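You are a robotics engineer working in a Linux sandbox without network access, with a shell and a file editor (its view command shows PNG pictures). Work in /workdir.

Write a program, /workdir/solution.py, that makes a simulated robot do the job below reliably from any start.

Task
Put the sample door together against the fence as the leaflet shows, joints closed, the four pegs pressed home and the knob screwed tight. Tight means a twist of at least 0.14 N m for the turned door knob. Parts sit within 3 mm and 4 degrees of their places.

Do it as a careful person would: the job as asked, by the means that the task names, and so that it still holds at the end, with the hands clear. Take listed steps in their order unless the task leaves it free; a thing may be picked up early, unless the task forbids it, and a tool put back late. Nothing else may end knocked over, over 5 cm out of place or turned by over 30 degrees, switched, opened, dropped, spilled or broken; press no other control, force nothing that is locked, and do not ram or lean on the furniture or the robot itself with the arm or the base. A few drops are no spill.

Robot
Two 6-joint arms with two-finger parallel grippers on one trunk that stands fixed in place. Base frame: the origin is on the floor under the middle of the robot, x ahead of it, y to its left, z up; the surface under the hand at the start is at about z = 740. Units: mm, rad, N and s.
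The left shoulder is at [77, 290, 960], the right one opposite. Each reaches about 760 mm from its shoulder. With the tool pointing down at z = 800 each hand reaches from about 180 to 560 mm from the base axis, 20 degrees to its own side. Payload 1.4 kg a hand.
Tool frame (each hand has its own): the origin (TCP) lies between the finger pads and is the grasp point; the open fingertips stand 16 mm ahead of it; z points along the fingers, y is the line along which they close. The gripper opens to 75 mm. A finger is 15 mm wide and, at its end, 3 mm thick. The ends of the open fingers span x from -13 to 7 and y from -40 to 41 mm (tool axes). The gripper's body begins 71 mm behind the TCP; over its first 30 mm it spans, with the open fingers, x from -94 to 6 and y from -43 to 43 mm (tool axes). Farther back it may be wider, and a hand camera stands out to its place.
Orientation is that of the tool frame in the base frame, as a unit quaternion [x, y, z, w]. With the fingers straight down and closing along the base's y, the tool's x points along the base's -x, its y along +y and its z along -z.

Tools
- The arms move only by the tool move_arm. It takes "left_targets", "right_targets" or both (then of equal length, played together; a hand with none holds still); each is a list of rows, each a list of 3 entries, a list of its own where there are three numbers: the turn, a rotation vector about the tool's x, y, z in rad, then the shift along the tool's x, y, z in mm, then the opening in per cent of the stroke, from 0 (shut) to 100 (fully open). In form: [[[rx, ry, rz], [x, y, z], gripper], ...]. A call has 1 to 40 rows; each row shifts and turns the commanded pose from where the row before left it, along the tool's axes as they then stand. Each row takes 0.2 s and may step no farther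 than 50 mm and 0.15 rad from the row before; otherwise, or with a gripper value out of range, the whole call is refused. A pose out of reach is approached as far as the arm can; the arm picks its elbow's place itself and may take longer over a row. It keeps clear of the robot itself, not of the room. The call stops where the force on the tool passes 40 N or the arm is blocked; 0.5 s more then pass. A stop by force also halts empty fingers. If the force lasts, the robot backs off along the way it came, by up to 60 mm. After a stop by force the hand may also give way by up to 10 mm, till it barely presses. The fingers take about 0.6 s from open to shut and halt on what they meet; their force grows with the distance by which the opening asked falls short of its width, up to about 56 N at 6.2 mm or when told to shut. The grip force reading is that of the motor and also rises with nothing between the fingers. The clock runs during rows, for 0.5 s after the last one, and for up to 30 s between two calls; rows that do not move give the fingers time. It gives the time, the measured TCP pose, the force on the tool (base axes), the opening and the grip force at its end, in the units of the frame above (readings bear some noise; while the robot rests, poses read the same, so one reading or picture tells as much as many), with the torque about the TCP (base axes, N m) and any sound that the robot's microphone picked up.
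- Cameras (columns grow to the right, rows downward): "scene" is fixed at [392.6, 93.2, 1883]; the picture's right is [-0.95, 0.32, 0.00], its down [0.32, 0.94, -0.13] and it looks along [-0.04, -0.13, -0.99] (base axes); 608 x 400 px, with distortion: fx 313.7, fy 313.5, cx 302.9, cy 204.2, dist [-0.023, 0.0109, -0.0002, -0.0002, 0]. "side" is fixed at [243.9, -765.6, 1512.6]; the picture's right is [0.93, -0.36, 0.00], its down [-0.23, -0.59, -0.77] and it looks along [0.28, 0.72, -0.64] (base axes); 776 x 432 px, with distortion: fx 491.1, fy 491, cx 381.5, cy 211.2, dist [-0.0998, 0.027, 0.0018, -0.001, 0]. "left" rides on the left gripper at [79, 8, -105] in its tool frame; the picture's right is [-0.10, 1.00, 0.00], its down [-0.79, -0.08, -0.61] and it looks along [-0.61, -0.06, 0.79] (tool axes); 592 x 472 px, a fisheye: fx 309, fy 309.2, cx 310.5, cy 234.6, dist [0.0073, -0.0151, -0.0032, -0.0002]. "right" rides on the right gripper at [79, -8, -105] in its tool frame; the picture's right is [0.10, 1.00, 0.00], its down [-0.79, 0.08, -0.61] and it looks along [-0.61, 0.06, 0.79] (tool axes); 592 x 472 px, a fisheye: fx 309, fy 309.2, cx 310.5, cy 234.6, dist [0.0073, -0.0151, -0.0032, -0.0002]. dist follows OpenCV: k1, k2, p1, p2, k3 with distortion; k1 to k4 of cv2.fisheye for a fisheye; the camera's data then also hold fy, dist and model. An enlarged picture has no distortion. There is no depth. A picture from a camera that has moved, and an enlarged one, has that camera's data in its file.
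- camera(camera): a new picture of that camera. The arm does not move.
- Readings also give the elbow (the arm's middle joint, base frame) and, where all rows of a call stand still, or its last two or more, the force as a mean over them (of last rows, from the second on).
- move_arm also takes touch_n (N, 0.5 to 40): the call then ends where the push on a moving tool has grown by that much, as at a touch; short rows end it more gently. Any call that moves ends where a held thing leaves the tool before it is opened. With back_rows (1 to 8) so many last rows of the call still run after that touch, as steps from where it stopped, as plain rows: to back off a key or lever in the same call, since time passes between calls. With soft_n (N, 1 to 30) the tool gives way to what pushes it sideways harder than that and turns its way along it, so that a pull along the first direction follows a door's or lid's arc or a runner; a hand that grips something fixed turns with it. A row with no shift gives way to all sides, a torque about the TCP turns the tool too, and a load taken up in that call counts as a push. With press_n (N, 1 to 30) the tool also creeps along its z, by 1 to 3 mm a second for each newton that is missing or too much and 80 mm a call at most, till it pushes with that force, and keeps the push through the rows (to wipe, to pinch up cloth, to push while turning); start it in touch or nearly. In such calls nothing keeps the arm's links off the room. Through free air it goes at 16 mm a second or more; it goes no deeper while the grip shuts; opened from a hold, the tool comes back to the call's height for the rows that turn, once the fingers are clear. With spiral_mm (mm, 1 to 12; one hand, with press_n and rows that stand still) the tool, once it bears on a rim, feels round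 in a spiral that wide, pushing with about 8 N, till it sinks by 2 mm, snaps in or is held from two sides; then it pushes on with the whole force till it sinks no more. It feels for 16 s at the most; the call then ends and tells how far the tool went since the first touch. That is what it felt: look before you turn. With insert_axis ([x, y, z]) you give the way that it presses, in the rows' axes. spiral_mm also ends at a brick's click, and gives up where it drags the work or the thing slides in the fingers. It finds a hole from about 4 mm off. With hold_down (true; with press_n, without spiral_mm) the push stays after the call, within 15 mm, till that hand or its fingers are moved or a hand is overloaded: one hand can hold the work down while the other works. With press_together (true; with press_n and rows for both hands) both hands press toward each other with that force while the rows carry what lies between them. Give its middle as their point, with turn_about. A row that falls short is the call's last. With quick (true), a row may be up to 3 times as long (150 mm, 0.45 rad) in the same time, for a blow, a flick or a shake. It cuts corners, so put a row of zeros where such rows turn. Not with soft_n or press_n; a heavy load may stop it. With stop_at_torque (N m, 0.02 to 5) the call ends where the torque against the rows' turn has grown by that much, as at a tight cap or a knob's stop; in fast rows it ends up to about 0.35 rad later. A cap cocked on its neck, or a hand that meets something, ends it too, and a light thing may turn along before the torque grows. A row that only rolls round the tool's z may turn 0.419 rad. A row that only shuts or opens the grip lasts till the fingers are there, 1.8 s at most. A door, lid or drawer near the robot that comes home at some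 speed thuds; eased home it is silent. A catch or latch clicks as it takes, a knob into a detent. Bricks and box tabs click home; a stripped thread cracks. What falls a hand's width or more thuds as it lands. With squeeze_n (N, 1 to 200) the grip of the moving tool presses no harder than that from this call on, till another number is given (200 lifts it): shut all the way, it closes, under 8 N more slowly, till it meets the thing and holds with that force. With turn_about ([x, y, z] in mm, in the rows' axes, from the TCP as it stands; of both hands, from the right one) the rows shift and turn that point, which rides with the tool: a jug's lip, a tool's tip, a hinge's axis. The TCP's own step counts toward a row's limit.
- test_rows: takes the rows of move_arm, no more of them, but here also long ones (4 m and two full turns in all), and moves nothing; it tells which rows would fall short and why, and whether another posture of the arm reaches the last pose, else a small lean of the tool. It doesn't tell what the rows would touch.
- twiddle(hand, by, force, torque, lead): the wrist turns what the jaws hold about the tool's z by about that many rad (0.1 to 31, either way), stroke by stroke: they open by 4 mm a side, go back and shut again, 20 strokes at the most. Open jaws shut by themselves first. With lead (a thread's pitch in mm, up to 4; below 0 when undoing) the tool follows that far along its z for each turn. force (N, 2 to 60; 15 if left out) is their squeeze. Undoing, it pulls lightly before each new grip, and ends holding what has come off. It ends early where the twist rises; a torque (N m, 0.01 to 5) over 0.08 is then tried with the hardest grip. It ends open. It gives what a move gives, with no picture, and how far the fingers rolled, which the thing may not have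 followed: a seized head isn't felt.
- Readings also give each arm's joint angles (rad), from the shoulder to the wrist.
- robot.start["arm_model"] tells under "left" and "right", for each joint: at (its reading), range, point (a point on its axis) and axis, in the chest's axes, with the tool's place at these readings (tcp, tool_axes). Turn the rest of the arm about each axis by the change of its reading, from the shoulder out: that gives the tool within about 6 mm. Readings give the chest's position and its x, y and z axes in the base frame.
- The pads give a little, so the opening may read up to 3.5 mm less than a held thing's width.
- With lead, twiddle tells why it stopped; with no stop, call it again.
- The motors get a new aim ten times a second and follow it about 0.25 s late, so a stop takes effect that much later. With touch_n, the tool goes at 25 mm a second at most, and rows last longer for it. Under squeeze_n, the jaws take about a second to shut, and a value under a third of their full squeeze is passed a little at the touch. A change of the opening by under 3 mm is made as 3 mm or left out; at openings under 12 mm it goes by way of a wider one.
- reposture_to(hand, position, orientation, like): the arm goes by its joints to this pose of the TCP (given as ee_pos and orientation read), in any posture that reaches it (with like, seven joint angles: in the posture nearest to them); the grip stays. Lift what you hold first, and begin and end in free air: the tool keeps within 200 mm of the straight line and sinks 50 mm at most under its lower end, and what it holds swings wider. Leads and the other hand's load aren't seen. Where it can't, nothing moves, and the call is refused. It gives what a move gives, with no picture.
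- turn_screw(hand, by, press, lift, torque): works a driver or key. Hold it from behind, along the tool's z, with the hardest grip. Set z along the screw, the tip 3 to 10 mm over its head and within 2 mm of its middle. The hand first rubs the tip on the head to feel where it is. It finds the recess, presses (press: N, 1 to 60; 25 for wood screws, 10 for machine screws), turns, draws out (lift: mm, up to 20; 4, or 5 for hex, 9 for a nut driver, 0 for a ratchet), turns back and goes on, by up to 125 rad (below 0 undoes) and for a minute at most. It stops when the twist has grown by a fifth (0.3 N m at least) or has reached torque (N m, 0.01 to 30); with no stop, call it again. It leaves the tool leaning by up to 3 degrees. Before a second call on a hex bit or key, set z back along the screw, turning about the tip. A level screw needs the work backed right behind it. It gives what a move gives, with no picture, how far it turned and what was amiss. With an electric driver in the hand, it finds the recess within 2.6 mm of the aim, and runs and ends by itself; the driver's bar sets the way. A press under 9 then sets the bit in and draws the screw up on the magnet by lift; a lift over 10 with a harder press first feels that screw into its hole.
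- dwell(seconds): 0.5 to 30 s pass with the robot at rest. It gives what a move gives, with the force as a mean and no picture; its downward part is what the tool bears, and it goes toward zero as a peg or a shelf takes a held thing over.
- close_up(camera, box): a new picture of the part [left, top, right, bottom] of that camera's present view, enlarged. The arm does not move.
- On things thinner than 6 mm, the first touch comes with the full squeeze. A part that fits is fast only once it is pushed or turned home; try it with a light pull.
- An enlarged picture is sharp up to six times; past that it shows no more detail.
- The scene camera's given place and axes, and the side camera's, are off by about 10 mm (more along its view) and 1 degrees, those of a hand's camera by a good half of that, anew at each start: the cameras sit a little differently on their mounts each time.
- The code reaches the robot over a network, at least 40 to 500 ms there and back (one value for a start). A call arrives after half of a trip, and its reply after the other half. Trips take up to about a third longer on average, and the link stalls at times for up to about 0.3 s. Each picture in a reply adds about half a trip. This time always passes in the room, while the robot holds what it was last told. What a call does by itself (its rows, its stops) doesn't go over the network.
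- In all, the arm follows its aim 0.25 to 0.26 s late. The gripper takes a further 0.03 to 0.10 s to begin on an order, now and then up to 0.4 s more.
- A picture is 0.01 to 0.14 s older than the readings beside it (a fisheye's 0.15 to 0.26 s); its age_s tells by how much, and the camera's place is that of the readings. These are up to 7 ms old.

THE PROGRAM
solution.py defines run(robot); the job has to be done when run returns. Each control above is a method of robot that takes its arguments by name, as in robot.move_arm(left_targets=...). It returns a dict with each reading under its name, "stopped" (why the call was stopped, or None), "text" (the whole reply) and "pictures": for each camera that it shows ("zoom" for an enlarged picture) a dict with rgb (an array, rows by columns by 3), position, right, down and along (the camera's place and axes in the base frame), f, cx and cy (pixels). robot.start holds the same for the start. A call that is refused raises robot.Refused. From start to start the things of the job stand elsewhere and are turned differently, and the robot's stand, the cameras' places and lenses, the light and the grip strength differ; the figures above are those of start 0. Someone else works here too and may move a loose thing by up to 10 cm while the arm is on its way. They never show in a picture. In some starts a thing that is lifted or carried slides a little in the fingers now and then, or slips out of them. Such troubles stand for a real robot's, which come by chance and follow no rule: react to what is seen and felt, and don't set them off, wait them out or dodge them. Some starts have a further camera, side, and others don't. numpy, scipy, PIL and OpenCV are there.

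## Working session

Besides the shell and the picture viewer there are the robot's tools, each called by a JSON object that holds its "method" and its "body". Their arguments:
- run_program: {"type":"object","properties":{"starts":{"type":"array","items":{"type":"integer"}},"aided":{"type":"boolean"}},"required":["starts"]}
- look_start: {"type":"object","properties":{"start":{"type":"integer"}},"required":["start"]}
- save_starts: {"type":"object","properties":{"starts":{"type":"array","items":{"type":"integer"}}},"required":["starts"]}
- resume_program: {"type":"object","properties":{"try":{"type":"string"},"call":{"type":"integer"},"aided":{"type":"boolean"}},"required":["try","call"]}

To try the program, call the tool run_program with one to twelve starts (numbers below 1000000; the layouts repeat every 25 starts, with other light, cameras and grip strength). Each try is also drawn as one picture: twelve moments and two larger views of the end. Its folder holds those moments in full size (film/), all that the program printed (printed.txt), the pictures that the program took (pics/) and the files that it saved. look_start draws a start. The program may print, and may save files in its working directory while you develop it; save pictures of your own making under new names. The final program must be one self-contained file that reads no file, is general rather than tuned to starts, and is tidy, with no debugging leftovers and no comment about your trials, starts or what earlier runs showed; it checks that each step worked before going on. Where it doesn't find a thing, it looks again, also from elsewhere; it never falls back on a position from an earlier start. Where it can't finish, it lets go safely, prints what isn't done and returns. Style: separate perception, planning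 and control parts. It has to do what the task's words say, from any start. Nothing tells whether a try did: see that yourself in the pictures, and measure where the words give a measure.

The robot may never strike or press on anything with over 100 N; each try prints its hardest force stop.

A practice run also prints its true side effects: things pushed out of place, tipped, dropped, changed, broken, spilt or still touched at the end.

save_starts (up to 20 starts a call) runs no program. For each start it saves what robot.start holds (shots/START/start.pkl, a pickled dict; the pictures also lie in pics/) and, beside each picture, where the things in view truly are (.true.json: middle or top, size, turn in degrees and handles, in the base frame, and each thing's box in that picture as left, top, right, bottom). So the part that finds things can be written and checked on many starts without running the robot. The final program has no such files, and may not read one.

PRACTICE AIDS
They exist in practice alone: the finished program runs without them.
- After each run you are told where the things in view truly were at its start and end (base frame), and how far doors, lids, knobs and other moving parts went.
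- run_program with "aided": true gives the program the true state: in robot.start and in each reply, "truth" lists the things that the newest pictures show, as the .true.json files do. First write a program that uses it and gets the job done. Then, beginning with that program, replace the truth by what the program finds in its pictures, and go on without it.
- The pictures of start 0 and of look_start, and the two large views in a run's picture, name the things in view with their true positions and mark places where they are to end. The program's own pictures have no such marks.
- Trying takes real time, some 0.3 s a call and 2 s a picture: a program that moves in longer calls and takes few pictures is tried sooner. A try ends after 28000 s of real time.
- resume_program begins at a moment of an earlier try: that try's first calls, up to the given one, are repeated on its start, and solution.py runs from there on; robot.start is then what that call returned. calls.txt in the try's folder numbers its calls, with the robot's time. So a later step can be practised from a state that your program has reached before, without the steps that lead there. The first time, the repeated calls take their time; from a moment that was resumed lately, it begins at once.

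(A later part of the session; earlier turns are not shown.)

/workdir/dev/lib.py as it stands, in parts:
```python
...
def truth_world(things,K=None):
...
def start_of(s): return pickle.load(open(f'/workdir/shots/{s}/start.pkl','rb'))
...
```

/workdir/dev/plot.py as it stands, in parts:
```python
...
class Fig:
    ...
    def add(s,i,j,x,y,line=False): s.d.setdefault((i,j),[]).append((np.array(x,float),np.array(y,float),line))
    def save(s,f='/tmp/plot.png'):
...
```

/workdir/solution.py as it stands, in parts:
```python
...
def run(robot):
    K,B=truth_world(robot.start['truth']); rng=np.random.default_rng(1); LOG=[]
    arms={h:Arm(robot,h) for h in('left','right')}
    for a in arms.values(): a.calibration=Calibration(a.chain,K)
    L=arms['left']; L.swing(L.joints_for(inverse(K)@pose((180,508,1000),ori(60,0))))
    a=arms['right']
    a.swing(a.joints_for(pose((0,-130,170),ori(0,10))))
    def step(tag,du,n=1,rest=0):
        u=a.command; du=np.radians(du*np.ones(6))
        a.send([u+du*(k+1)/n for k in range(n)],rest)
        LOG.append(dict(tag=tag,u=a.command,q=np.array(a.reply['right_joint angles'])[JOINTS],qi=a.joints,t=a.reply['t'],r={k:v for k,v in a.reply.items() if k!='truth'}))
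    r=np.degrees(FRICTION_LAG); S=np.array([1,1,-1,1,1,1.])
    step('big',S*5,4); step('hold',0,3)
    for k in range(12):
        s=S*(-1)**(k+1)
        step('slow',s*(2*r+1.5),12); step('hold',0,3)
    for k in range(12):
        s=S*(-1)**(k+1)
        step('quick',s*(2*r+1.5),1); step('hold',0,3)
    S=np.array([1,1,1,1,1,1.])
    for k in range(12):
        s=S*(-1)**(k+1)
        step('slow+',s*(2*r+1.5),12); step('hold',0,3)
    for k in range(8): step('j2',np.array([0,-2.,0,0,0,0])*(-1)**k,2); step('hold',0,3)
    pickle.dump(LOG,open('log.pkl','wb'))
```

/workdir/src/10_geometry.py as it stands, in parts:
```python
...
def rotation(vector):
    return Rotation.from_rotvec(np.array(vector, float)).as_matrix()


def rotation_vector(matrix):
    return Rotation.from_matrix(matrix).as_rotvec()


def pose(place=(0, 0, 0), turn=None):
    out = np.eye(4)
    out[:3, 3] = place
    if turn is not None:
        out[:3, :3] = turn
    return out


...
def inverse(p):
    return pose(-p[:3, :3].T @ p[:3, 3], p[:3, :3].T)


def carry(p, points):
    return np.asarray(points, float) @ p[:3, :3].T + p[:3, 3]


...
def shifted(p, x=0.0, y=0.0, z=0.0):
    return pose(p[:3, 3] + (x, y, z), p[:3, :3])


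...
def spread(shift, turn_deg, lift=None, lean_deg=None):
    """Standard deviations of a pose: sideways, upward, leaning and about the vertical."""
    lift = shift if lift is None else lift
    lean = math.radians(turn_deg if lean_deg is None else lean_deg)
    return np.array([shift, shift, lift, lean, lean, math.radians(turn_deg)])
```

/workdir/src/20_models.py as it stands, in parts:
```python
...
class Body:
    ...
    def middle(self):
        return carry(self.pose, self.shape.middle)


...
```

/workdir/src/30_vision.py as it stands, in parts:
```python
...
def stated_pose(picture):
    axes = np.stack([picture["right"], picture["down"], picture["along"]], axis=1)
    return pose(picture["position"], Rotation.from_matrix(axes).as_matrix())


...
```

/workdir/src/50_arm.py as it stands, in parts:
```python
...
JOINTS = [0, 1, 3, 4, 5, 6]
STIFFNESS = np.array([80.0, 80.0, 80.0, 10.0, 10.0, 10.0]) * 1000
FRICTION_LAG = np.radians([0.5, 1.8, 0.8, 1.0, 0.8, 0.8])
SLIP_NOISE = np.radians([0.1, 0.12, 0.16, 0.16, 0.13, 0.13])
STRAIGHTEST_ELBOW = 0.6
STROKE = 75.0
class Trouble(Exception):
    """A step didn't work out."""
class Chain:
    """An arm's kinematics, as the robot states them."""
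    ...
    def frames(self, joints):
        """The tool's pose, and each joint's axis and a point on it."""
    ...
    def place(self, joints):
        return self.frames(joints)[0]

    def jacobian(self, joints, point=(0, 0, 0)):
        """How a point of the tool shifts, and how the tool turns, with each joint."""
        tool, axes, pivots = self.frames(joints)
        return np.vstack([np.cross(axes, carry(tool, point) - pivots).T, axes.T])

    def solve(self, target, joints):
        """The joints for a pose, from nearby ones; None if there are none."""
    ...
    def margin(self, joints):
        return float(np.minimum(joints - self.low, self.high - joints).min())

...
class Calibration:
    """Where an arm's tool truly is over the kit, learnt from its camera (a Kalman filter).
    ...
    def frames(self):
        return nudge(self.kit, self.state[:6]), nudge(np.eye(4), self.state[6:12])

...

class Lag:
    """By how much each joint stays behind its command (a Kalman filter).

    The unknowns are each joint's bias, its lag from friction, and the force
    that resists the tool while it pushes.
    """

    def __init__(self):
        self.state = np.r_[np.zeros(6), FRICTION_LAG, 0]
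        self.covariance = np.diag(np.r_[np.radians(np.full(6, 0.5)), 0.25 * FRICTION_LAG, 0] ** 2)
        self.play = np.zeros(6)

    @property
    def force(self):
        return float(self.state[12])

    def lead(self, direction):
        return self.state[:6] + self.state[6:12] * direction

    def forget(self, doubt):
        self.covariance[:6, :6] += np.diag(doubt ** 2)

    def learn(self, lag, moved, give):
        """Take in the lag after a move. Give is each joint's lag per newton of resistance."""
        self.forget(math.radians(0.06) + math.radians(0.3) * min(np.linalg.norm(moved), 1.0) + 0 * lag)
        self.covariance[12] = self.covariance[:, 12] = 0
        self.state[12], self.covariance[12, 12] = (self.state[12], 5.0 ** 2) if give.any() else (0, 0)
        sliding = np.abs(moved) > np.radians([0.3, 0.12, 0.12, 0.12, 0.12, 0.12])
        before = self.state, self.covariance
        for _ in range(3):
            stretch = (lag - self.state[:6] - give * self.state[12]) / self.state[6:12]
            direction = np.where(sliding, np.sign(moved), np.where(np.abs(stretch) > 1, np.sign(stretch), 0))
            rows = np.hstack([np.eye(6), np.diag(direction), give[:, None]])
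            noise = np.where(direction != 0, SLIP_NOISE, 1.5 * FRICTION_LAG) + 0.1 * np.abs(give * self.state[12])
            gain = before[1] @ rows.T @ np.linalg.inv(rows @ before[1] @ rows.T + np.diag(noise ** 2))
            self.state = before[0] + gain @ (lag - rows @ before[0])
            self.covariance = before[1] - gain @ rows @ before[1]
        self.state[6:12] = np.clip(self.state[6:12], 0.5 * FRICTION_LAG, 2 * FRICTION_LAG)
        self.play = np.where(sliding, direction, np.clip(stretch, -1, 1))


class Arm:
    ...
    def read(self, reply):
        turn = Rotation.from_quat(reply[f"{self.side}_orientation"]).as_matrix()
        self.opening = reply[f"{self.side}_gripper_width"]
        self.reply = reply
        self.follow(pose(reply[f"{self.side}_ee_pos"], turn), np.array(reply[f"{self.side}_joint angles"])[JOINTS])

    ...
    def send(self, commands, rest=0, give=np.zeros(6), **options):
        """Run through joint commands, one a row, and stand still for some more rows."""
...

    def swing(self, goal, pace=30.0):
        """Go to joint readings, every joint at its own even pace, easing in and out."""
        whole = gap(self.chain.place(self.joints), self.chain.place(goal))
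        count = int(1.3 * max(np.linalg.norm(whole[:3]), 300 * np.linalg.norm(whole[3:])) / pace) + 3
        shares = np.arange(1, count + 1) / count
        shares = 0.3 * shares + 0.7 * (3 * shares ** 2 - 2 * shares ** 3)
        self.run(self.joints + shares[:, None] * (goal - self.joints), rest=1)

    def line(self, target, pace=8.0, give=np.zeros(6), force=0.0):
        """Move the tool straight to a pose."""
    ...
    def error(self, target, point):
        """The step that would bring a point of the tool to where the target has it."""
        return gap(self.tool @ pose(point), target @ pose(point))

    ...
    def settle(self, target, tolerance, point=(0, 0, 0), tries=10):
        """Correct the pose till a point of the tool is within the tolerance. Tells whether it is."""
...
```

View /tmp/plot.png

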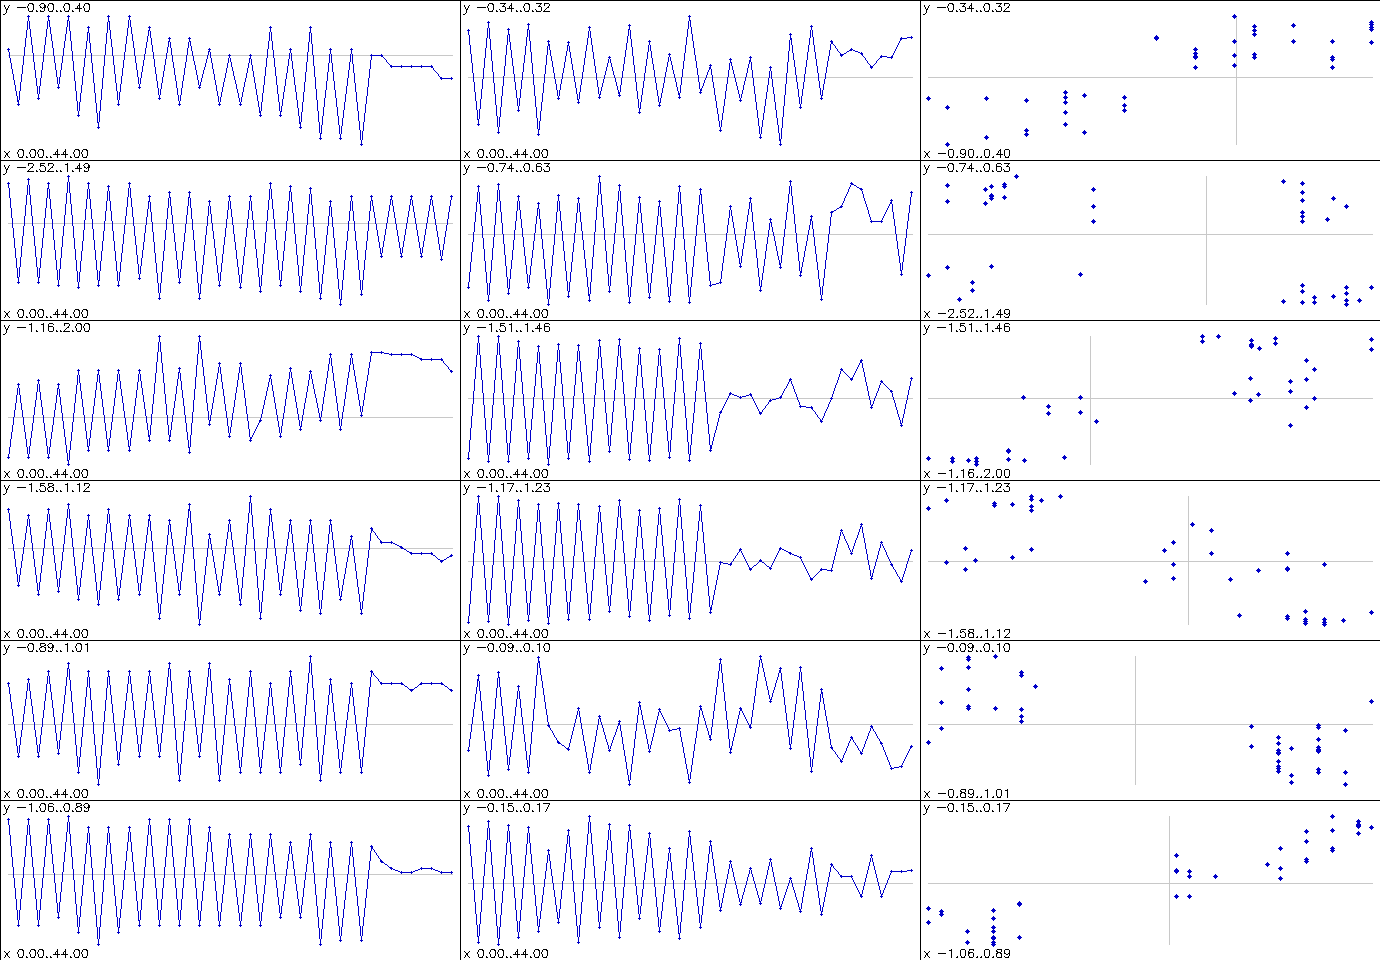

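```bash
cd /workdir; python3 - <<'E'
s=open('solution.py').read()
i=s.index("    step('big',S*5,4)"); j=s.index("    pickle.dump")
s=s[:i]+'''    def dith(tag,du,w,n):
        u=a.command; du=np.radians(du); w=np.radians(w)
        a.send([u+du+w*(k%2) for k in range(1,2*n+1)],0)
        LOG.append(dict(tag=tag,u=a.command,q=np.array(a.reply['right_joint angles'])[JOINTS],qi=a.joints,t=a.reply['t']))
    step('big',S*5,4)
    for j in(1,2,3,4):
        for i in range(14): step('fine',np.eye(6)[j]*S*.1)
    for i in range(20): dith('d2',S*.1,np.array([0,-1.5,0,0,0,0]),1)
    for i in range(20): dith('dall',S*.1,-S*r*.9,1)
    for i in range(20): dith('dall3',S*.1,-S*r*.9,3)
'''+s[j:]
open('solution.py','w').write(s)
E
```

```text
(no output)
```

{"method": "run_program", "body": {"starts": [11], "aided": true}}

```text
start 11: the program ran to its end; ended at 148 s after 119 calls; force stops 0; side effects: none; picture: runs/016_start11/film.png
truly, at the start (base frame, mm): tongued stile middle [344.0, -325.0, 771.0], turned 90.0 degrees; tenoned rail middle [500.0, -235.0, 766.0], turned -90.0 degrees; tenoned rail middle [500.0, -310.0, 766.0], turned -90.0 degrees; tongued board middle [350.0, 275.0, 766.0], turned -90.0 degrees; tongued board middle [424.0, 275.0, 766.0], turned -90.0 degrees; tongued board middle [498.0, 275.0, 766.0], turned -90.0 degrees; tongued board middle [572.0, 275.0, 766.0], turned -90.0 degrees; walnut peg middle [465.0, -405.0, 776.0], turned 0.0 degrees; walnut peg middle [503.0, -405.0, 776.0], turned 0.0 degrees; walnut peg middle [541.0, -405.0, 776.0], turned 0.0 degrees; walnut peg middle [579.0, -405.0, 776.0], turned 0.0 degrees; turned door knob middle [413.0, -386.0, 771.0], turned -163.0 degrees; sample door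 kit board middle [460.0, -30.0, 755.0], turned -90.0 degrees; grooved stile middle [572.0, -30.0, 766.0], turned -90.0 degrees
truly, at the end (base frame, mm): tongued stile middle [344.0, -325.0, 771.0], turned 90.0 degrees; tenoned rail middle [500.0, -235.0, 766.0], turned -90.0 degrees; tenoned rail middle [500.0, -310.0, 766.0], turned -90.0 degrees; tongued board middle [350.0, 275.0, 766.0], turned -90.0 degrees; tongued board middle [424.0, 275.0, 766.0], turned -90.0 degrees; tongued board middle [498.0, 275.0, 766.0], turned -90.0 degrees; tongued board middle [572.0, 275.0, 766.0], turned -90.0 degrees; walnut peg middle [465.0, -405.0, 776.0], turned 0.0 degrees; walnut peg middle [503.0, -405.0, 776.0], turned 0.0 degrees; walnut peg middle [541.0, -405.0, 776.0], turned 0.0 degrees; walnut peg middle [579.0, -405.0, 776.0], turned 0.0 degrees; turned door knob middle [413.0, -386.0, 771.0], turned -163.0 degrees; sample door kit board middle [460.0, -30.0, 755.0], turned -90.0 degrees; grooved stile middle [572.0, -30.0, 766.0], turned -90.0 degrees; sample door leaflet middle [753.0, -82.0, 873.0], turned -94.0 degrees
```

```bash
cd /workdir; cat > /tmp/a.py <<'E'
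import sys; sys.path.insert(0,'/workdir/dev')
from lib import *
from plot import Fig
L=pickle.load(open('runs/016_start11/log.pkl','rb')); c=Chain(start_of(11),'right')
D=np.degrees
U=D([d['u'] for d in L]);Q=D([d['q'] for d in L])
f=Fig(6,2,700,160)
for j in range(6):
    f.add(j,0,np.arange(len(L)),U[:,j]-Q[:,j],True); f.add(j,1,np.arange(len(L)),Q[:,j],True)
f.save()
E
python3 /tmp/a.py
```

```text
(no output)
```

View /tmp/plot.png

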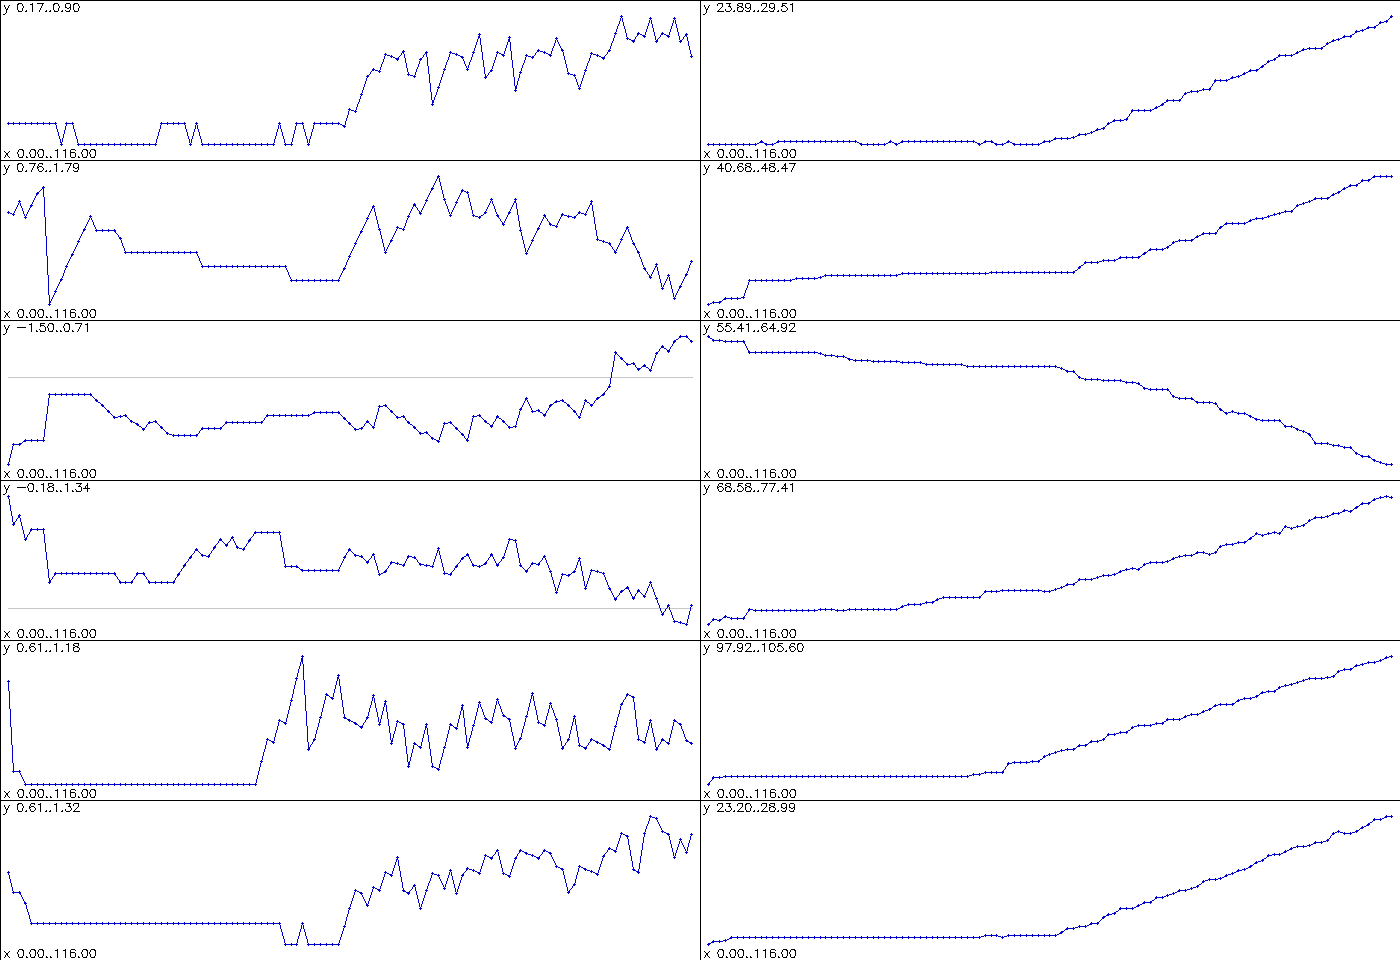

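```bash
cd /workdir; cat > /tmp/a.py <<'E'
import sys; sys.path.insert(0,'/workdir/dev')
from lib import *
c=Chain(start_of(11),'right'); D=np.degrees
r=np.degrees(FRICTION_LAG); S=np.array([1,1,-1,1,1,1.])
def cmds16(L):
    for a,b in zip(L,L[1:]):
        w={'d2':np.array([0,-1.5,0,0,0,0]),'dall':-S*r*.9,'dall3':-S*r*.9}.get(b['tag']); n=3 if b['tag']=='dall3' else 1
        yield [b['u']] if w is None else [b['u']+np.radians(w)*(k%2) for k in range(1,2*n+1)]
def cmds15(L):
    for a,b in zip(L,L[1:]):
        n={'slow':12,'slow+':12,'quick':1,'hold':3,'j2':2}[b['tag']]
        yield [a['u']+(b['u']-a['u'])*(k+1)/n for k in range(n)]
for run,gen in(('016',cmds16),('015',cmds15)):
  L=pickle.load(open(f'runs/{run}_start11/log.pkl','rb'))
  for name,ft,fr in(('t.1',lambda t,w:t.round(1),lambda w:w),('r.001',lambda t,w:t,lambda w:w.round(3)),('both',lambda t,w:t.round(1),lambda w:w.round(3)),('after',lambda t,w:rotation(w)@t,lambda w:w),('mid',lambda t,w:rotation(w/2)@t,lambda w:w)):
    P=c.place(L[0]['u']); last=L[0]['u']; out=[]
    for i,C in enumerate(gen(L)):
        for u in C:
            whole=gap(c.place(last),c.place(u)); count=int(max(np.linalg.norm(whole[:3])/40,np.linalg.norm(whole[3:])/.13))+1
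            st=[c.place(j) for j in np.linspace(last,u,count+1)]
            for a,b in zip(st,st[1:]):
                s=inverse(a)@b; w=rotation_vector(s[:3,:3]); P=P@pose(ft(s[:3,3],w),rotation(fr(w)))
            last=u
        q=c.solve(P,last); out.append(D(last-q) if q is not None else np.zeros(6))
    print(run,name,out[-21],out[-1])
E
python3 /tmp/a.py
```

```text
016 t.1 [ 0.23  0.01  0.28 -0.24 -0.    0.24] [ 0.36 -0.65  1.58 -0.82 -0.02  0.38]
016 r.001 [-0.12  0.24 -0.45  0.39 -0.43 -0.48] [-0.15  0.14 -0.33  0.3  -0.53 -0.56]
016 both [ 0.11  0.25 -0.17  0.15 -0.44 -0.24] [ 0.22 -0.49  1.23 -0.51 -0.55 -0.19]
016 after [ 0.28  5.67 -9.13  3.54 -0.    0.29] [  1.6   12.78 -20.16   7.85  -0.07   1.67]
016 mid [ 0.14  2.93 -4.78  1.89 -0.    0.14] [  0.76   6.81 -11.06   4.48  -0.04   0.79]
015 t.1 [-0.38 -0.5   0.84 -0.4  -0.03 -0.38] [-0.4  -0.49  0.97 -0.54 -0.03 -0.41]
015 r.001 [ 0.01  0.01 -0.02  0.01  0.    0.01] [ 0.01  0.01 -0.02  0.01  0.    0.01]
015 both [-0.37 -0.49  0.81 -0.39 -0.03 -0.37] [-0.4  -0.48  0.95 -0.53 -0.03 -0.4 ]
015 after [  1.85   8.48 -13.47   5.28   0.15   1.86] [  1.9    9.39 -14.66   5.57   0.15   1.91]
015 mid [ 0.89  4.42 -7.16  2.88  0.07  0.9 ] [ 0.91  4.9  -7.83  3.07  0.07  0.92]
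```

```bash
cd /workdir; cat > /tmp/a.py <<'E'
import sys; sys.path.insert(0,'/workdir/dev')
from lib import *
from plot import Fig
c=Chain(start_of(11),'right'); D=np.degrees
r=np.degrees(FRICTION_LAG); S=np.array([1,1,-1,1,1,1.])
def cmds16(L):
    for a,b in zip(L,L[1:]):
        w={'d2':np.array([0,-1.5,0,0,0,0]),'dall':-S*r*.9,'dall3':-S*r*.9}.get(b['tag']); n=3 if b['tag']=='dall3' else 1
        yield [b['u']] if w is None else [b['u']+np.radians(w)*(k%2) for k in range(1,2*n+1)]
def cmds15(L):
    for a,b in zip(L,L[1:]):
        n={'slow':12,'slow+':12,'quick':1,'hold':3,'j2':2}[b['tag']]
        yield [a['u']+(b['u']-a['u'])*(k+1)/n for k in range(n)]
def cmds14(L):
    for i,(a,b) in enumerate(zip(L,L[1:])):
        n={'slow':12,'big':4,'back':1 if i<88 else 4}.get(b['tag'],1)
        yield [a['u']+(b['u']-a['u'])*(k+1)/n for k in range(n)]
f=Fig(6,3,480,160)
for col,(run,gen) in enumerate((('014',cmds14),('015',cmds15),('016',cmds16))):
    L=pickle.load(open(f'runs/{run}_start11/log.pkl','rb'))
    P=c.place(L[0]['u']); last=L[0]['u']; out=[]
    for i,C in enumerate(gen(L)):
        for u in C:
            whole=gap(c.place(last),c.place(u)); count=int(max(np.linalg.norm(whole[:3])/40,np.linalg.norm(whole[3:])/.13))+1
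            st=[c.place(j) for j in np.linspace(last,u,count+1)]
            for a,b in zip(st,st[1:]):
                s=inverse(a)@b; w=rotation_vector(s[:3,:3]); P=P@pose(s[:3,3].round(1),rotation(w.round(4)))
            last=u
        out.append(D(c.solve(P,last)-L[i+1]['q']))
    out=np.array(out)
    for j in range(6): f.add(j,col,np.arange(len(out)),out[:,j],True)
f.save()
E
python3 /tmp/a.py
```

```text
(no output)
```

View /tmp/plot.png

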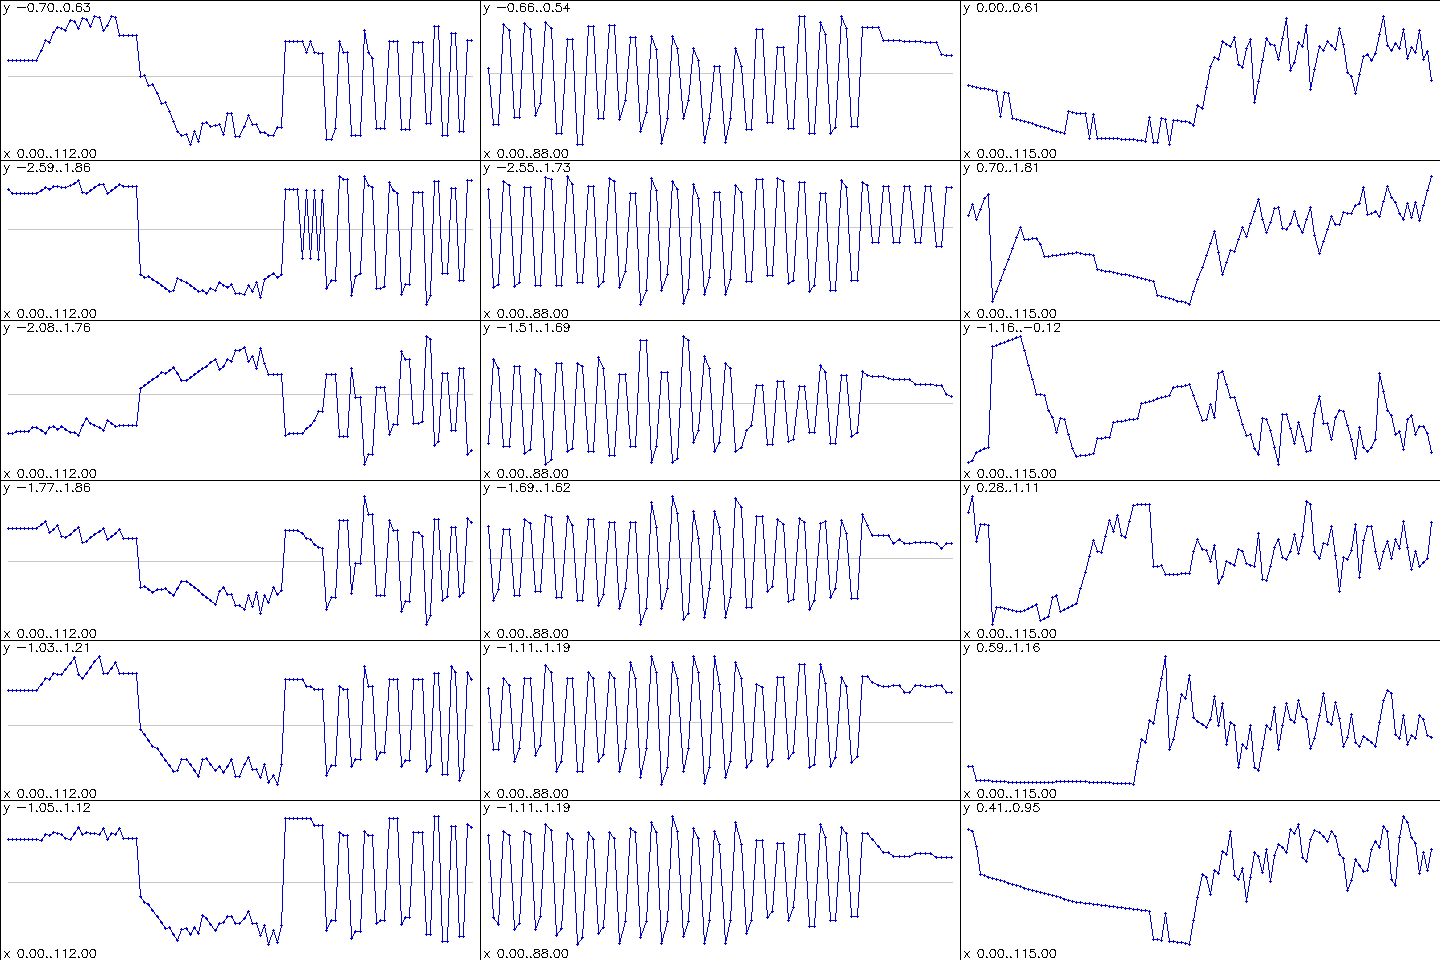

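```bash
cd /workdir; python3 - <<'E'
s=open('src/50_arm.py').read()
i=s.index('class Lag:')
s=s[:i]+'''class Lag:
    """By how much each joint stays behind its command (a Kalman filter).

    The unknowns are how far the robot's command lies from where it is thought to be,
    each joint's bias and its lag from friction (both in part from the arm's weight),
    and the force that resists the tool while it pushes.
    """

    def __init__(self, chain):
        self.chain = chain
        self.state = np.r_[np.zeros(18), FRICTION_LAG, np.zeros(7)]
        self.covariance = np.diag(np.r_[np.zeros(6), np.radians(np.full(6, 0.15)), WEIGHT_SAG, 0.25 * FRICTION_LAG,
                                        WEIGHT_SAG, 0] ** 2)

    @property
    def force(self):
        return float(self.state[30])

    def factors(self, joints, direction):
        weights = self.chain.weights(joints)
        return np.hstack([np.eye(6), np.diag(weights), np.diag(direction),
                          np.diag(direction * (np.abs(weights) - USUAL_WEIGHTS))])

    def lead(self, joints, direction):
        return self.factors(joints, direction * np.ones(6)) @ self.state[6:30]

    def twists(self, joints):
        _, axes, pivots = self.chain.frames(joints)
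        return np.vstack([np.cross(pivots, axes).T, axes.T])

    def forget_command(self, joints, doubt):
        twists = self.twists(joints) * doubt
        self.covariance[:6] = self.covariance[:, :6] = 0
        self.covariance[:6, :6] = twists @ twists.T

    def learn(self, joints, lag, direction, way, give):
        """Take in the lag after a move, and give the correction for the commanded pose.

        Direction tells which way each joint slid last (0 if it stuck), give is its lag per newton of resistance.
        """
        self.covariance[6:12, 6:12] += np.eye(6) * math.radians(0.02 + 0.1 * min(way, 1.0)) ** 2
        self.covariance[30] = self.covariance[:, 30] = 0
        self.state[30], self.covariance[30, 30] = (self.state[30], 5.0 ** 2) if give.any() else (0, 0)
        rows = np.hstack([-np.linalg.inv(self.twists(joints)), self.factors(joints, direction), give[:, None]])
        noise = np.diag((np.where(direction != 0, SLIP_NOISE, FRICTION_LAG) + 0.1 * np.abs(give * self.force)) ** 2)
        gain = self.covariance @ rows.T @ np.linalg.inv(rows @ self.covariance @ rows.T + noise)
        self.state = self.state + gain @ (lag - rows @ self.state)
        self.covariance = self.covariance - gain @ rows @ self.covariance
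        correction = pose(self.state[:3].copy(), rotation(self.state[3:6]))
        self.state[:6] = 0
        return correction


class Arm:
    """Moves one hand to true poses over the kit, in spite of soft joints with friction."""

    def __init__(self, robot, side):
        self.robot = robot
        self.side = side
        self.chain = Chain(robot.start, side)
        self.lag = Lag(self.chain)
        self.play = np.zeros(6)
        self.joints = np.array(robot.start[f"{side}_joint angles"])[JOINTS]
        self.read(robot.start)
        self.find_command(FRICTION_LAG)
        self.grip = 100.0
        self.calibration = None
        self.stated_mount = inverse(self.chain.place(self.joints)) @ stated_pose(robot.start["pictures"][side])
        self.mount = None

    def read(self, reply):
        """Take in a reply. The joints' coarse readings are refined by that of the tool's pose."""
        joints = np.array(reply[f"{self.side}_joint angles"])[JOINTS]
        tool = pose(reply[f"{self.side}_ee_pos"], Rotation.from_quat(reply[f"{self.side}_orientation"]).as_matrix())
        slopes = self.chain.jacobian(joints) / POSE_NOISE[:, None]
        joints += np.linalg.solve(slopes.T @ slopes + np.eye(6) / JOINT_NOISE ** 2,
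                                  slopes.T @ (gap(self.chain.place(joints), tool) / POSE_NOISE))
        self.pass_through(joints)
        self.opening = reply[f"{self.side}_gripper_width"]
        self.reply = reply

    def pass_through(self, joints):
        self.play = np.clip(self.play + (joints - self.joints) / PLAY, -1, 1)
        self.joints = joints

    @property
    def tool(self):
        return self.calibration.tool(self.joints, self.play)

    def joints_for(self, target, near=None):
        joints = self.calibration.joints(target, self.joints if near is None else near, self.play)
        if joints is None or self.chain.margin(joints) < 0:
            raise Trouble(f"the {self.side} arm can't reach {np.round(target[:3, 3])}")
        return joints

    def give(self, joints, direction, point):
        """By how much each joint yields to one newton against a point of the tool."""
        direction = self.calibration.frames()[0][:3, :3] @ direction
        return self.chain.jacobian(joints, point)[:3].T @ direction / STIFFNESS

    def row(self, target):
        """The row that takes the command to a pose, rounded as the robot takes it."""
        step = inverse(self.commanded) @ target
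        turn, shift = rotation_vector(step[:3, :3]).round(4), step[:3, 3].round(1)
        self.commanded = self.commanded @ pose(shift, rotation(turn))
        return [turn.tolist(), shift.tolist(), float(self.grip)]

    def send(self, commands, rest=0, **options):
        """Run through joint commands, one a row, and stand still for some more rows."""
        rows = []
        for command in commands:
            whole = gap(self.commanded, self.chain.place(command))
            count = int(max(np.linalg.norm(whole[:3]) / 40, np.linalg.norm(whole[3:]) / 0.13)) + 1
            rows += [self.row(self.chain.place(joints)) for joints in np.linspace(self.command, command, count + 1)[1:]]
            self.command = command
        rows += [[[0, 0, 0], [0, 0, 0], float(self.grip)]] * rest
        for first in range(0, len(rows), 40):
            self.read(self.robot.move_arm(**{f"{self.side}_targets": rows[first:first + 40]}, **options))
            trouble = self.reply["stopped"] or any("out of reach" in key for key in self.reply)
            if trouble:
                self.find_command(2 * FRICTION_LAG)
                raise Trouble(f"the {self.side} arm stopped short: {self.reply['stopped'] or 'out of reach'}")

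    def find_command(self, doubt):
        """Where the robot has set the command by itself, take it to lie where the arm is."""
        self.command = self.joints + self.lag.lead(self.joints, 0)
        self.commanded = self.chain.place(self.command)
        self.lag.forget_command(self.joints, doubt)

    def run(self, path, rest=0, give=np.zeros(6), force=0.0):
        """Follow a path of joint readings. Each joint that is to move is led by its lag, the others rest in the middle."""
        stops = np.vstack([self.joints, *path])
        directions = np.sign(np.diff(stops, axis=0)) * (np.abs(np.diff(stops, axis=0)) > 1e-5)
        if len(path) > 1:
            path, directions = stops, np.vstack([directions[0], directions])
        self.send([joints + self.lag.lead(joints, direction) + give * force
                   for joints, direction in zip(path, directions)], rest)
        moved = (self.joints - np.where(directions[-1] > 0, stops.min(axis=0), stops.max(axis=0))) * directions[-1]
        self.slid = np.where(moved > SLIDING, directions[-1], 0)
        self.play = np.where(moved > 2 * PLAY, directions[-1], self.play)
        way = float(np.linalg.norm(self.joints - stops[0]))
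        self.commanded = self.lag.learn(self.joints, self.command - self.joints, self.slid, way, give) @ self.commanded
        self.command = self.chain.solve(self.commanded, self.command)

'''+s[s.index('    def swing(self'):]
s=s.replace('''SLIP_NOISE = np.radians([0.1, 0.12, 0.16, 0.16, 0.13, 0.13])
''','''SLIP_NOISE = np.radians([0.1, 0.2, 0.3, 0.2, 0.15, 0.13])
SLIDING = np.radians([0.3, 0.15, 0.15, 0.15, 0.15, 0.15])
PLAY = np.radians(0.25)
WEIGHT_SAG = np.radians([0, 0.2, 0.2, 0.5, 0.5, 0.5])
USUAL_WEIGHTS = np.array([0, 8, 5, 0.6, 0, 0])
POSE_NOISE = spread(0.15, 0.1)
JOINT_NOISE = math.radians(0.03)
''')
open('src/50_arm.py','w').write(s)
E
cat > solution.py <<'E'
import sys
sys.path.insert(0,'/workdir/dev')
from lib import *
DOWN=np.diag([-1.,1,-1])
def ori(yaw,tilt): return rotation((0,0,np.radians(yaw)))@rotation((0,-np.radians(tilt),0))@DOWN
def run(robot):
    K,B=truth_world(robot.start['truth']); rng=np.random.default_rng(1); LOG=[]
    arms={h:Arm(robot,h) for h in('left','right')}
    for a in arms.values():
        a.calibration=Calibration(a.chain,K); a.raw=a.commanded.copy(); a.first=a.raw.copy()
        def wrap_run(a=a,f=a.run,r=a.row):
            def g(path,*x,**k):
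                q0,u0=a.joints,a.command; f(path,*x,**k); LOG.append(dict(h=a.side,q0=q0,u0=u0,goal=path[-1],q=a.joints,u=a.command,n=len(path),st=a.lag.state.copy(),raw=a.raw.copy(),cmd=a.commanded.copy(),slid=a.slid,first=a.first))
            def row(t):
                o=r(t); a.raw=a.raw@pose(o[1],rotation(o[0])); return o
            a.run,a.row=g,row
        wrap_run()
    L=arms['left']; L.swing(L.joints_for(inverse(K)@pose((180,508,1000),ori(60,0))))
    a=arms['right']; N=[]
    tol=spread(.6,.7,.7,.8)
    for i in range(22):
        x,y=rng.uniform(-110,100),rng.uniform(-300,0); r=np.hypot(*(carry(K,(x,y,0))[:2]-(60,-300))); tilt=np.clip((r-420)/4,0,40)
        T=pose((x,y,110),ori(0 if tilt>0 else rng.choice([0,90]),tilt)); out=[]
        for kind,G in(('swing',T),('down',shifted(T,z=-30)),('fwd',shifted(T,x=6,z=-30))):
            n0=len(LOG)
            a.swing(a.joints_for(G)) if kind=='swing' else a.line(G)
            e=a.error(G,(0,0,0)); ok=a.settle(G,tol); out.append(f'{kind} {e[:3].round(1)} {len(LOG)-n0-1}{"" if ok else "!"}')
        print(round(tilt),*out)
    print(np.degrees(a.lag.state[6:30]))
    pickle.dump(LOG,open('log.pkl','wb'))
E
```

```text
(no output)
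```

{"method": "run_program", "body": {"starts": [11], "aided": true}}

```text
start 11: the program ran to its end; ended at 405 s after 347 calls; force stops 0; side effects: none; picture: runs/017_start11/film.png
truly, at the start (base frame, mm): tongued stile middle [344.0, -325.0, 771.0], turned 90.0 degrees; tenoned rail middle [500.0, -235.0, 766.0], turned -90.0 degrees; tenoned rail middle [500.0, -310.0, 766.0], turned -90.0 degrees; tongued board middle [350.0, 275.0, 766.0], turned -90.0 degrees; tongued board middle [424.0, 275.0, 766.0], turned -90.0 degrees; tongued board middle [498.0, 275.0, 766.0], turned -90.0 degrees; tongued board middle [572.0, 275.0, 766.0], turned -90.0 degrees; walnut peg middle [465.0, -405.0, 776.0], turned 0.0 degrees; walnut peg middle [503.0, -405.0, 776.0], turned 0.0 degrees; walnut peg middle [541.0, -405.0, 776.0], turned 0.0 degrees; walnut peg middle [579.0, -405.0, 776.0], turned 0.0 degrees; turned door knob middle [413.0, -386.0, 771.0], turned -163.0 degrees; sample door kit board middle [460.0, -30.0, 755.0], turned -90.0 degrees; grooved stile middle [572.0, -30.0, 766.0], turned -90.0 degrees
truly, at the end (base frame, mm): tongued stile middle [344.0, -325.0, 771.0], turned 90.0 degrees; tenoned rail middle [500.0, -235.0, 766.0], turned -90.0 degrees; tenoned rail middle [500.0, -310.0, 766.0], turned -90.0 degrees; tongued board middle [350.0, 275.0, 766.0], turned -90.0 degrees; tongued board middle [424.0, 275.0, 766.0], turned -90.0 degrees; tongued board middle [498.0, 275.0, 766.0], turned -90.0 degrees; tongued board middle [572.0, 275.0, 766.0], turned -90.0 degrees; walnut peg middle [465.0, -405.0, 776.0], turned 0.0 degrees; walnut peg middle [503.0, -405.0, 776.0], turned 0.0 degrees;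 walnut peg middle [541.0, -405.0, 776.0], turned 0.0 degrees; walnut peg middle [579.0, -405.0, 776.0], turned 0.0 degrees; turned door knob middle [413.0, -386.0, 771.0], turned -163.0 degrees; sample door kit board middle [460.0, -30.0, 755.0], turned -90.0 degrees; grooved stile middle [572.0, -30.0, 766.0], turned -90.0 degrees; sample door leaflet middle [753.0, -82.0, 873.0], turned -94.0 degrees
13 swing [ 2.9 -0.6  4.1] 10! down [ 0.3 -0.8 -1.6] 3 fwd [-1.3 -0.1 -1.6] 4
0 swing [-1.9  0.6 -2.5] 10! down [-0.9 -0.4  2.2] 10 fwd [ 1.3 -0.3 -1.1] 10
4 swing [ 0.1  0.2 -0.1] 0 down [ 1.8 -2.1  1.2] 1 fwd [0.  0.1 0. ] 0
0 swing [ 0.6 -0.1  0.6] 0 down [ 1.1 -0.4  1. ] 2 fwd [-0.7 -1.6 -1.3] 7
0 swing [-2.   2.2 -1.5] 2 down [1.2 1.6 2.5] 4 fwd [ 0.2 -0.8  0. ] 3
0 swing [ 0.5  0.1 -0.3] 0 down [-0.5 -0.4  1.9] 8 fwd [-0.7 -3.6 -2.4] 6
0 swing [-0.9  0.9 -1.4] 1 down [ 0.6 -0.3  1.5] 4 fwd [-1.8 -0.8 -0.7] 10
0 swing [-0.4 -0.7 -0.5] 2 down [ 0.7 -0.   0.9] 1 fwd [-6.1  1.3 -2.5] 4
0 swing [ 0.2 -0.  -1.5] 1 down [1.9 1.3 2.4] 4 fwd [-0.6  0.3  0.7] 1
13 swing [-0.7  2.  -0.5] 10 down [ 0.4  1.2 -0.6] 8 fwd [ 0.9 -0.2  1.1] 4
27 swing [-2.6 -0.1 -2.7] 10! down [-0.3 -0.3  0.1] 0 fwd [3.1 0.  2.3] 2
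0 swing [ 0.9 -0.   0.2] 8 down [-0.5 -0.4  0.8] 1 fwd [-2.7  0.  -2. ] 2
0 swing [-2.2 -1.1 -3.1] 10 down [2.2 0.8 2.2] 2 fwd [-1.4 -2.4 -1.2] 1
0 swing [ 0.3 -0.2  0.4] 0 down [1.7 0.2 1.4] 2 fwd [0.7 0.1 1.9] 1
15 swing [ 1.2  1.3 -0. ] 10 down [-0.5  0.9  1.2] 10! fwd [-1.3 -0.3 -4.5] 2
16 swing [-1.1  1.5 -3.2] 4 down [-0.4 -0.6  1.5] 5 fwd [-0.5 -0.9 -0.8] 3
0 swing [-0.7 -0.8 -2.3] 1 down [-0.1  0.8  1.4] 10! fwd [-2.2 -0.  -0.5] 5
15 swing [-0.7 -0.7 -1.1] 4 down [ 0.4 -0.5  1.6] 10! fwd [-1.1 -1.9 -1. ] 7
0 swing [-1.4  0.1 -1.7] 1 down [1.6 0.1 1.6] 1 fwd [-2.5 -0.8 -2.3] 3
16 swing [-2.2  0.8 -0.1] 8 down [1.4 1.4 4.2] 2 fwd [-3.9  0.8 -5. ] 6
6 swing [-1.6 -1.  -1.2] 2 down [0.9 0.4 2. ] 1 fwd [-2.1 -1.9 -3.4] 8
0 swing [0.8 0.4 0.3] 5 down [ 1.  -0.2  0.2] 2 fwd [ 0.2 -0.8 -0.4] 1
[ 0.11  0.09 -0.05  0.19 -0.17  0.07  0.   -0.01 -0.07  0.06 -0.41 -0.01  0.37  1.36  0.95  1.17  0.74  0.82  0.    0.11  0.04  0.47  0.2   0.01]
```

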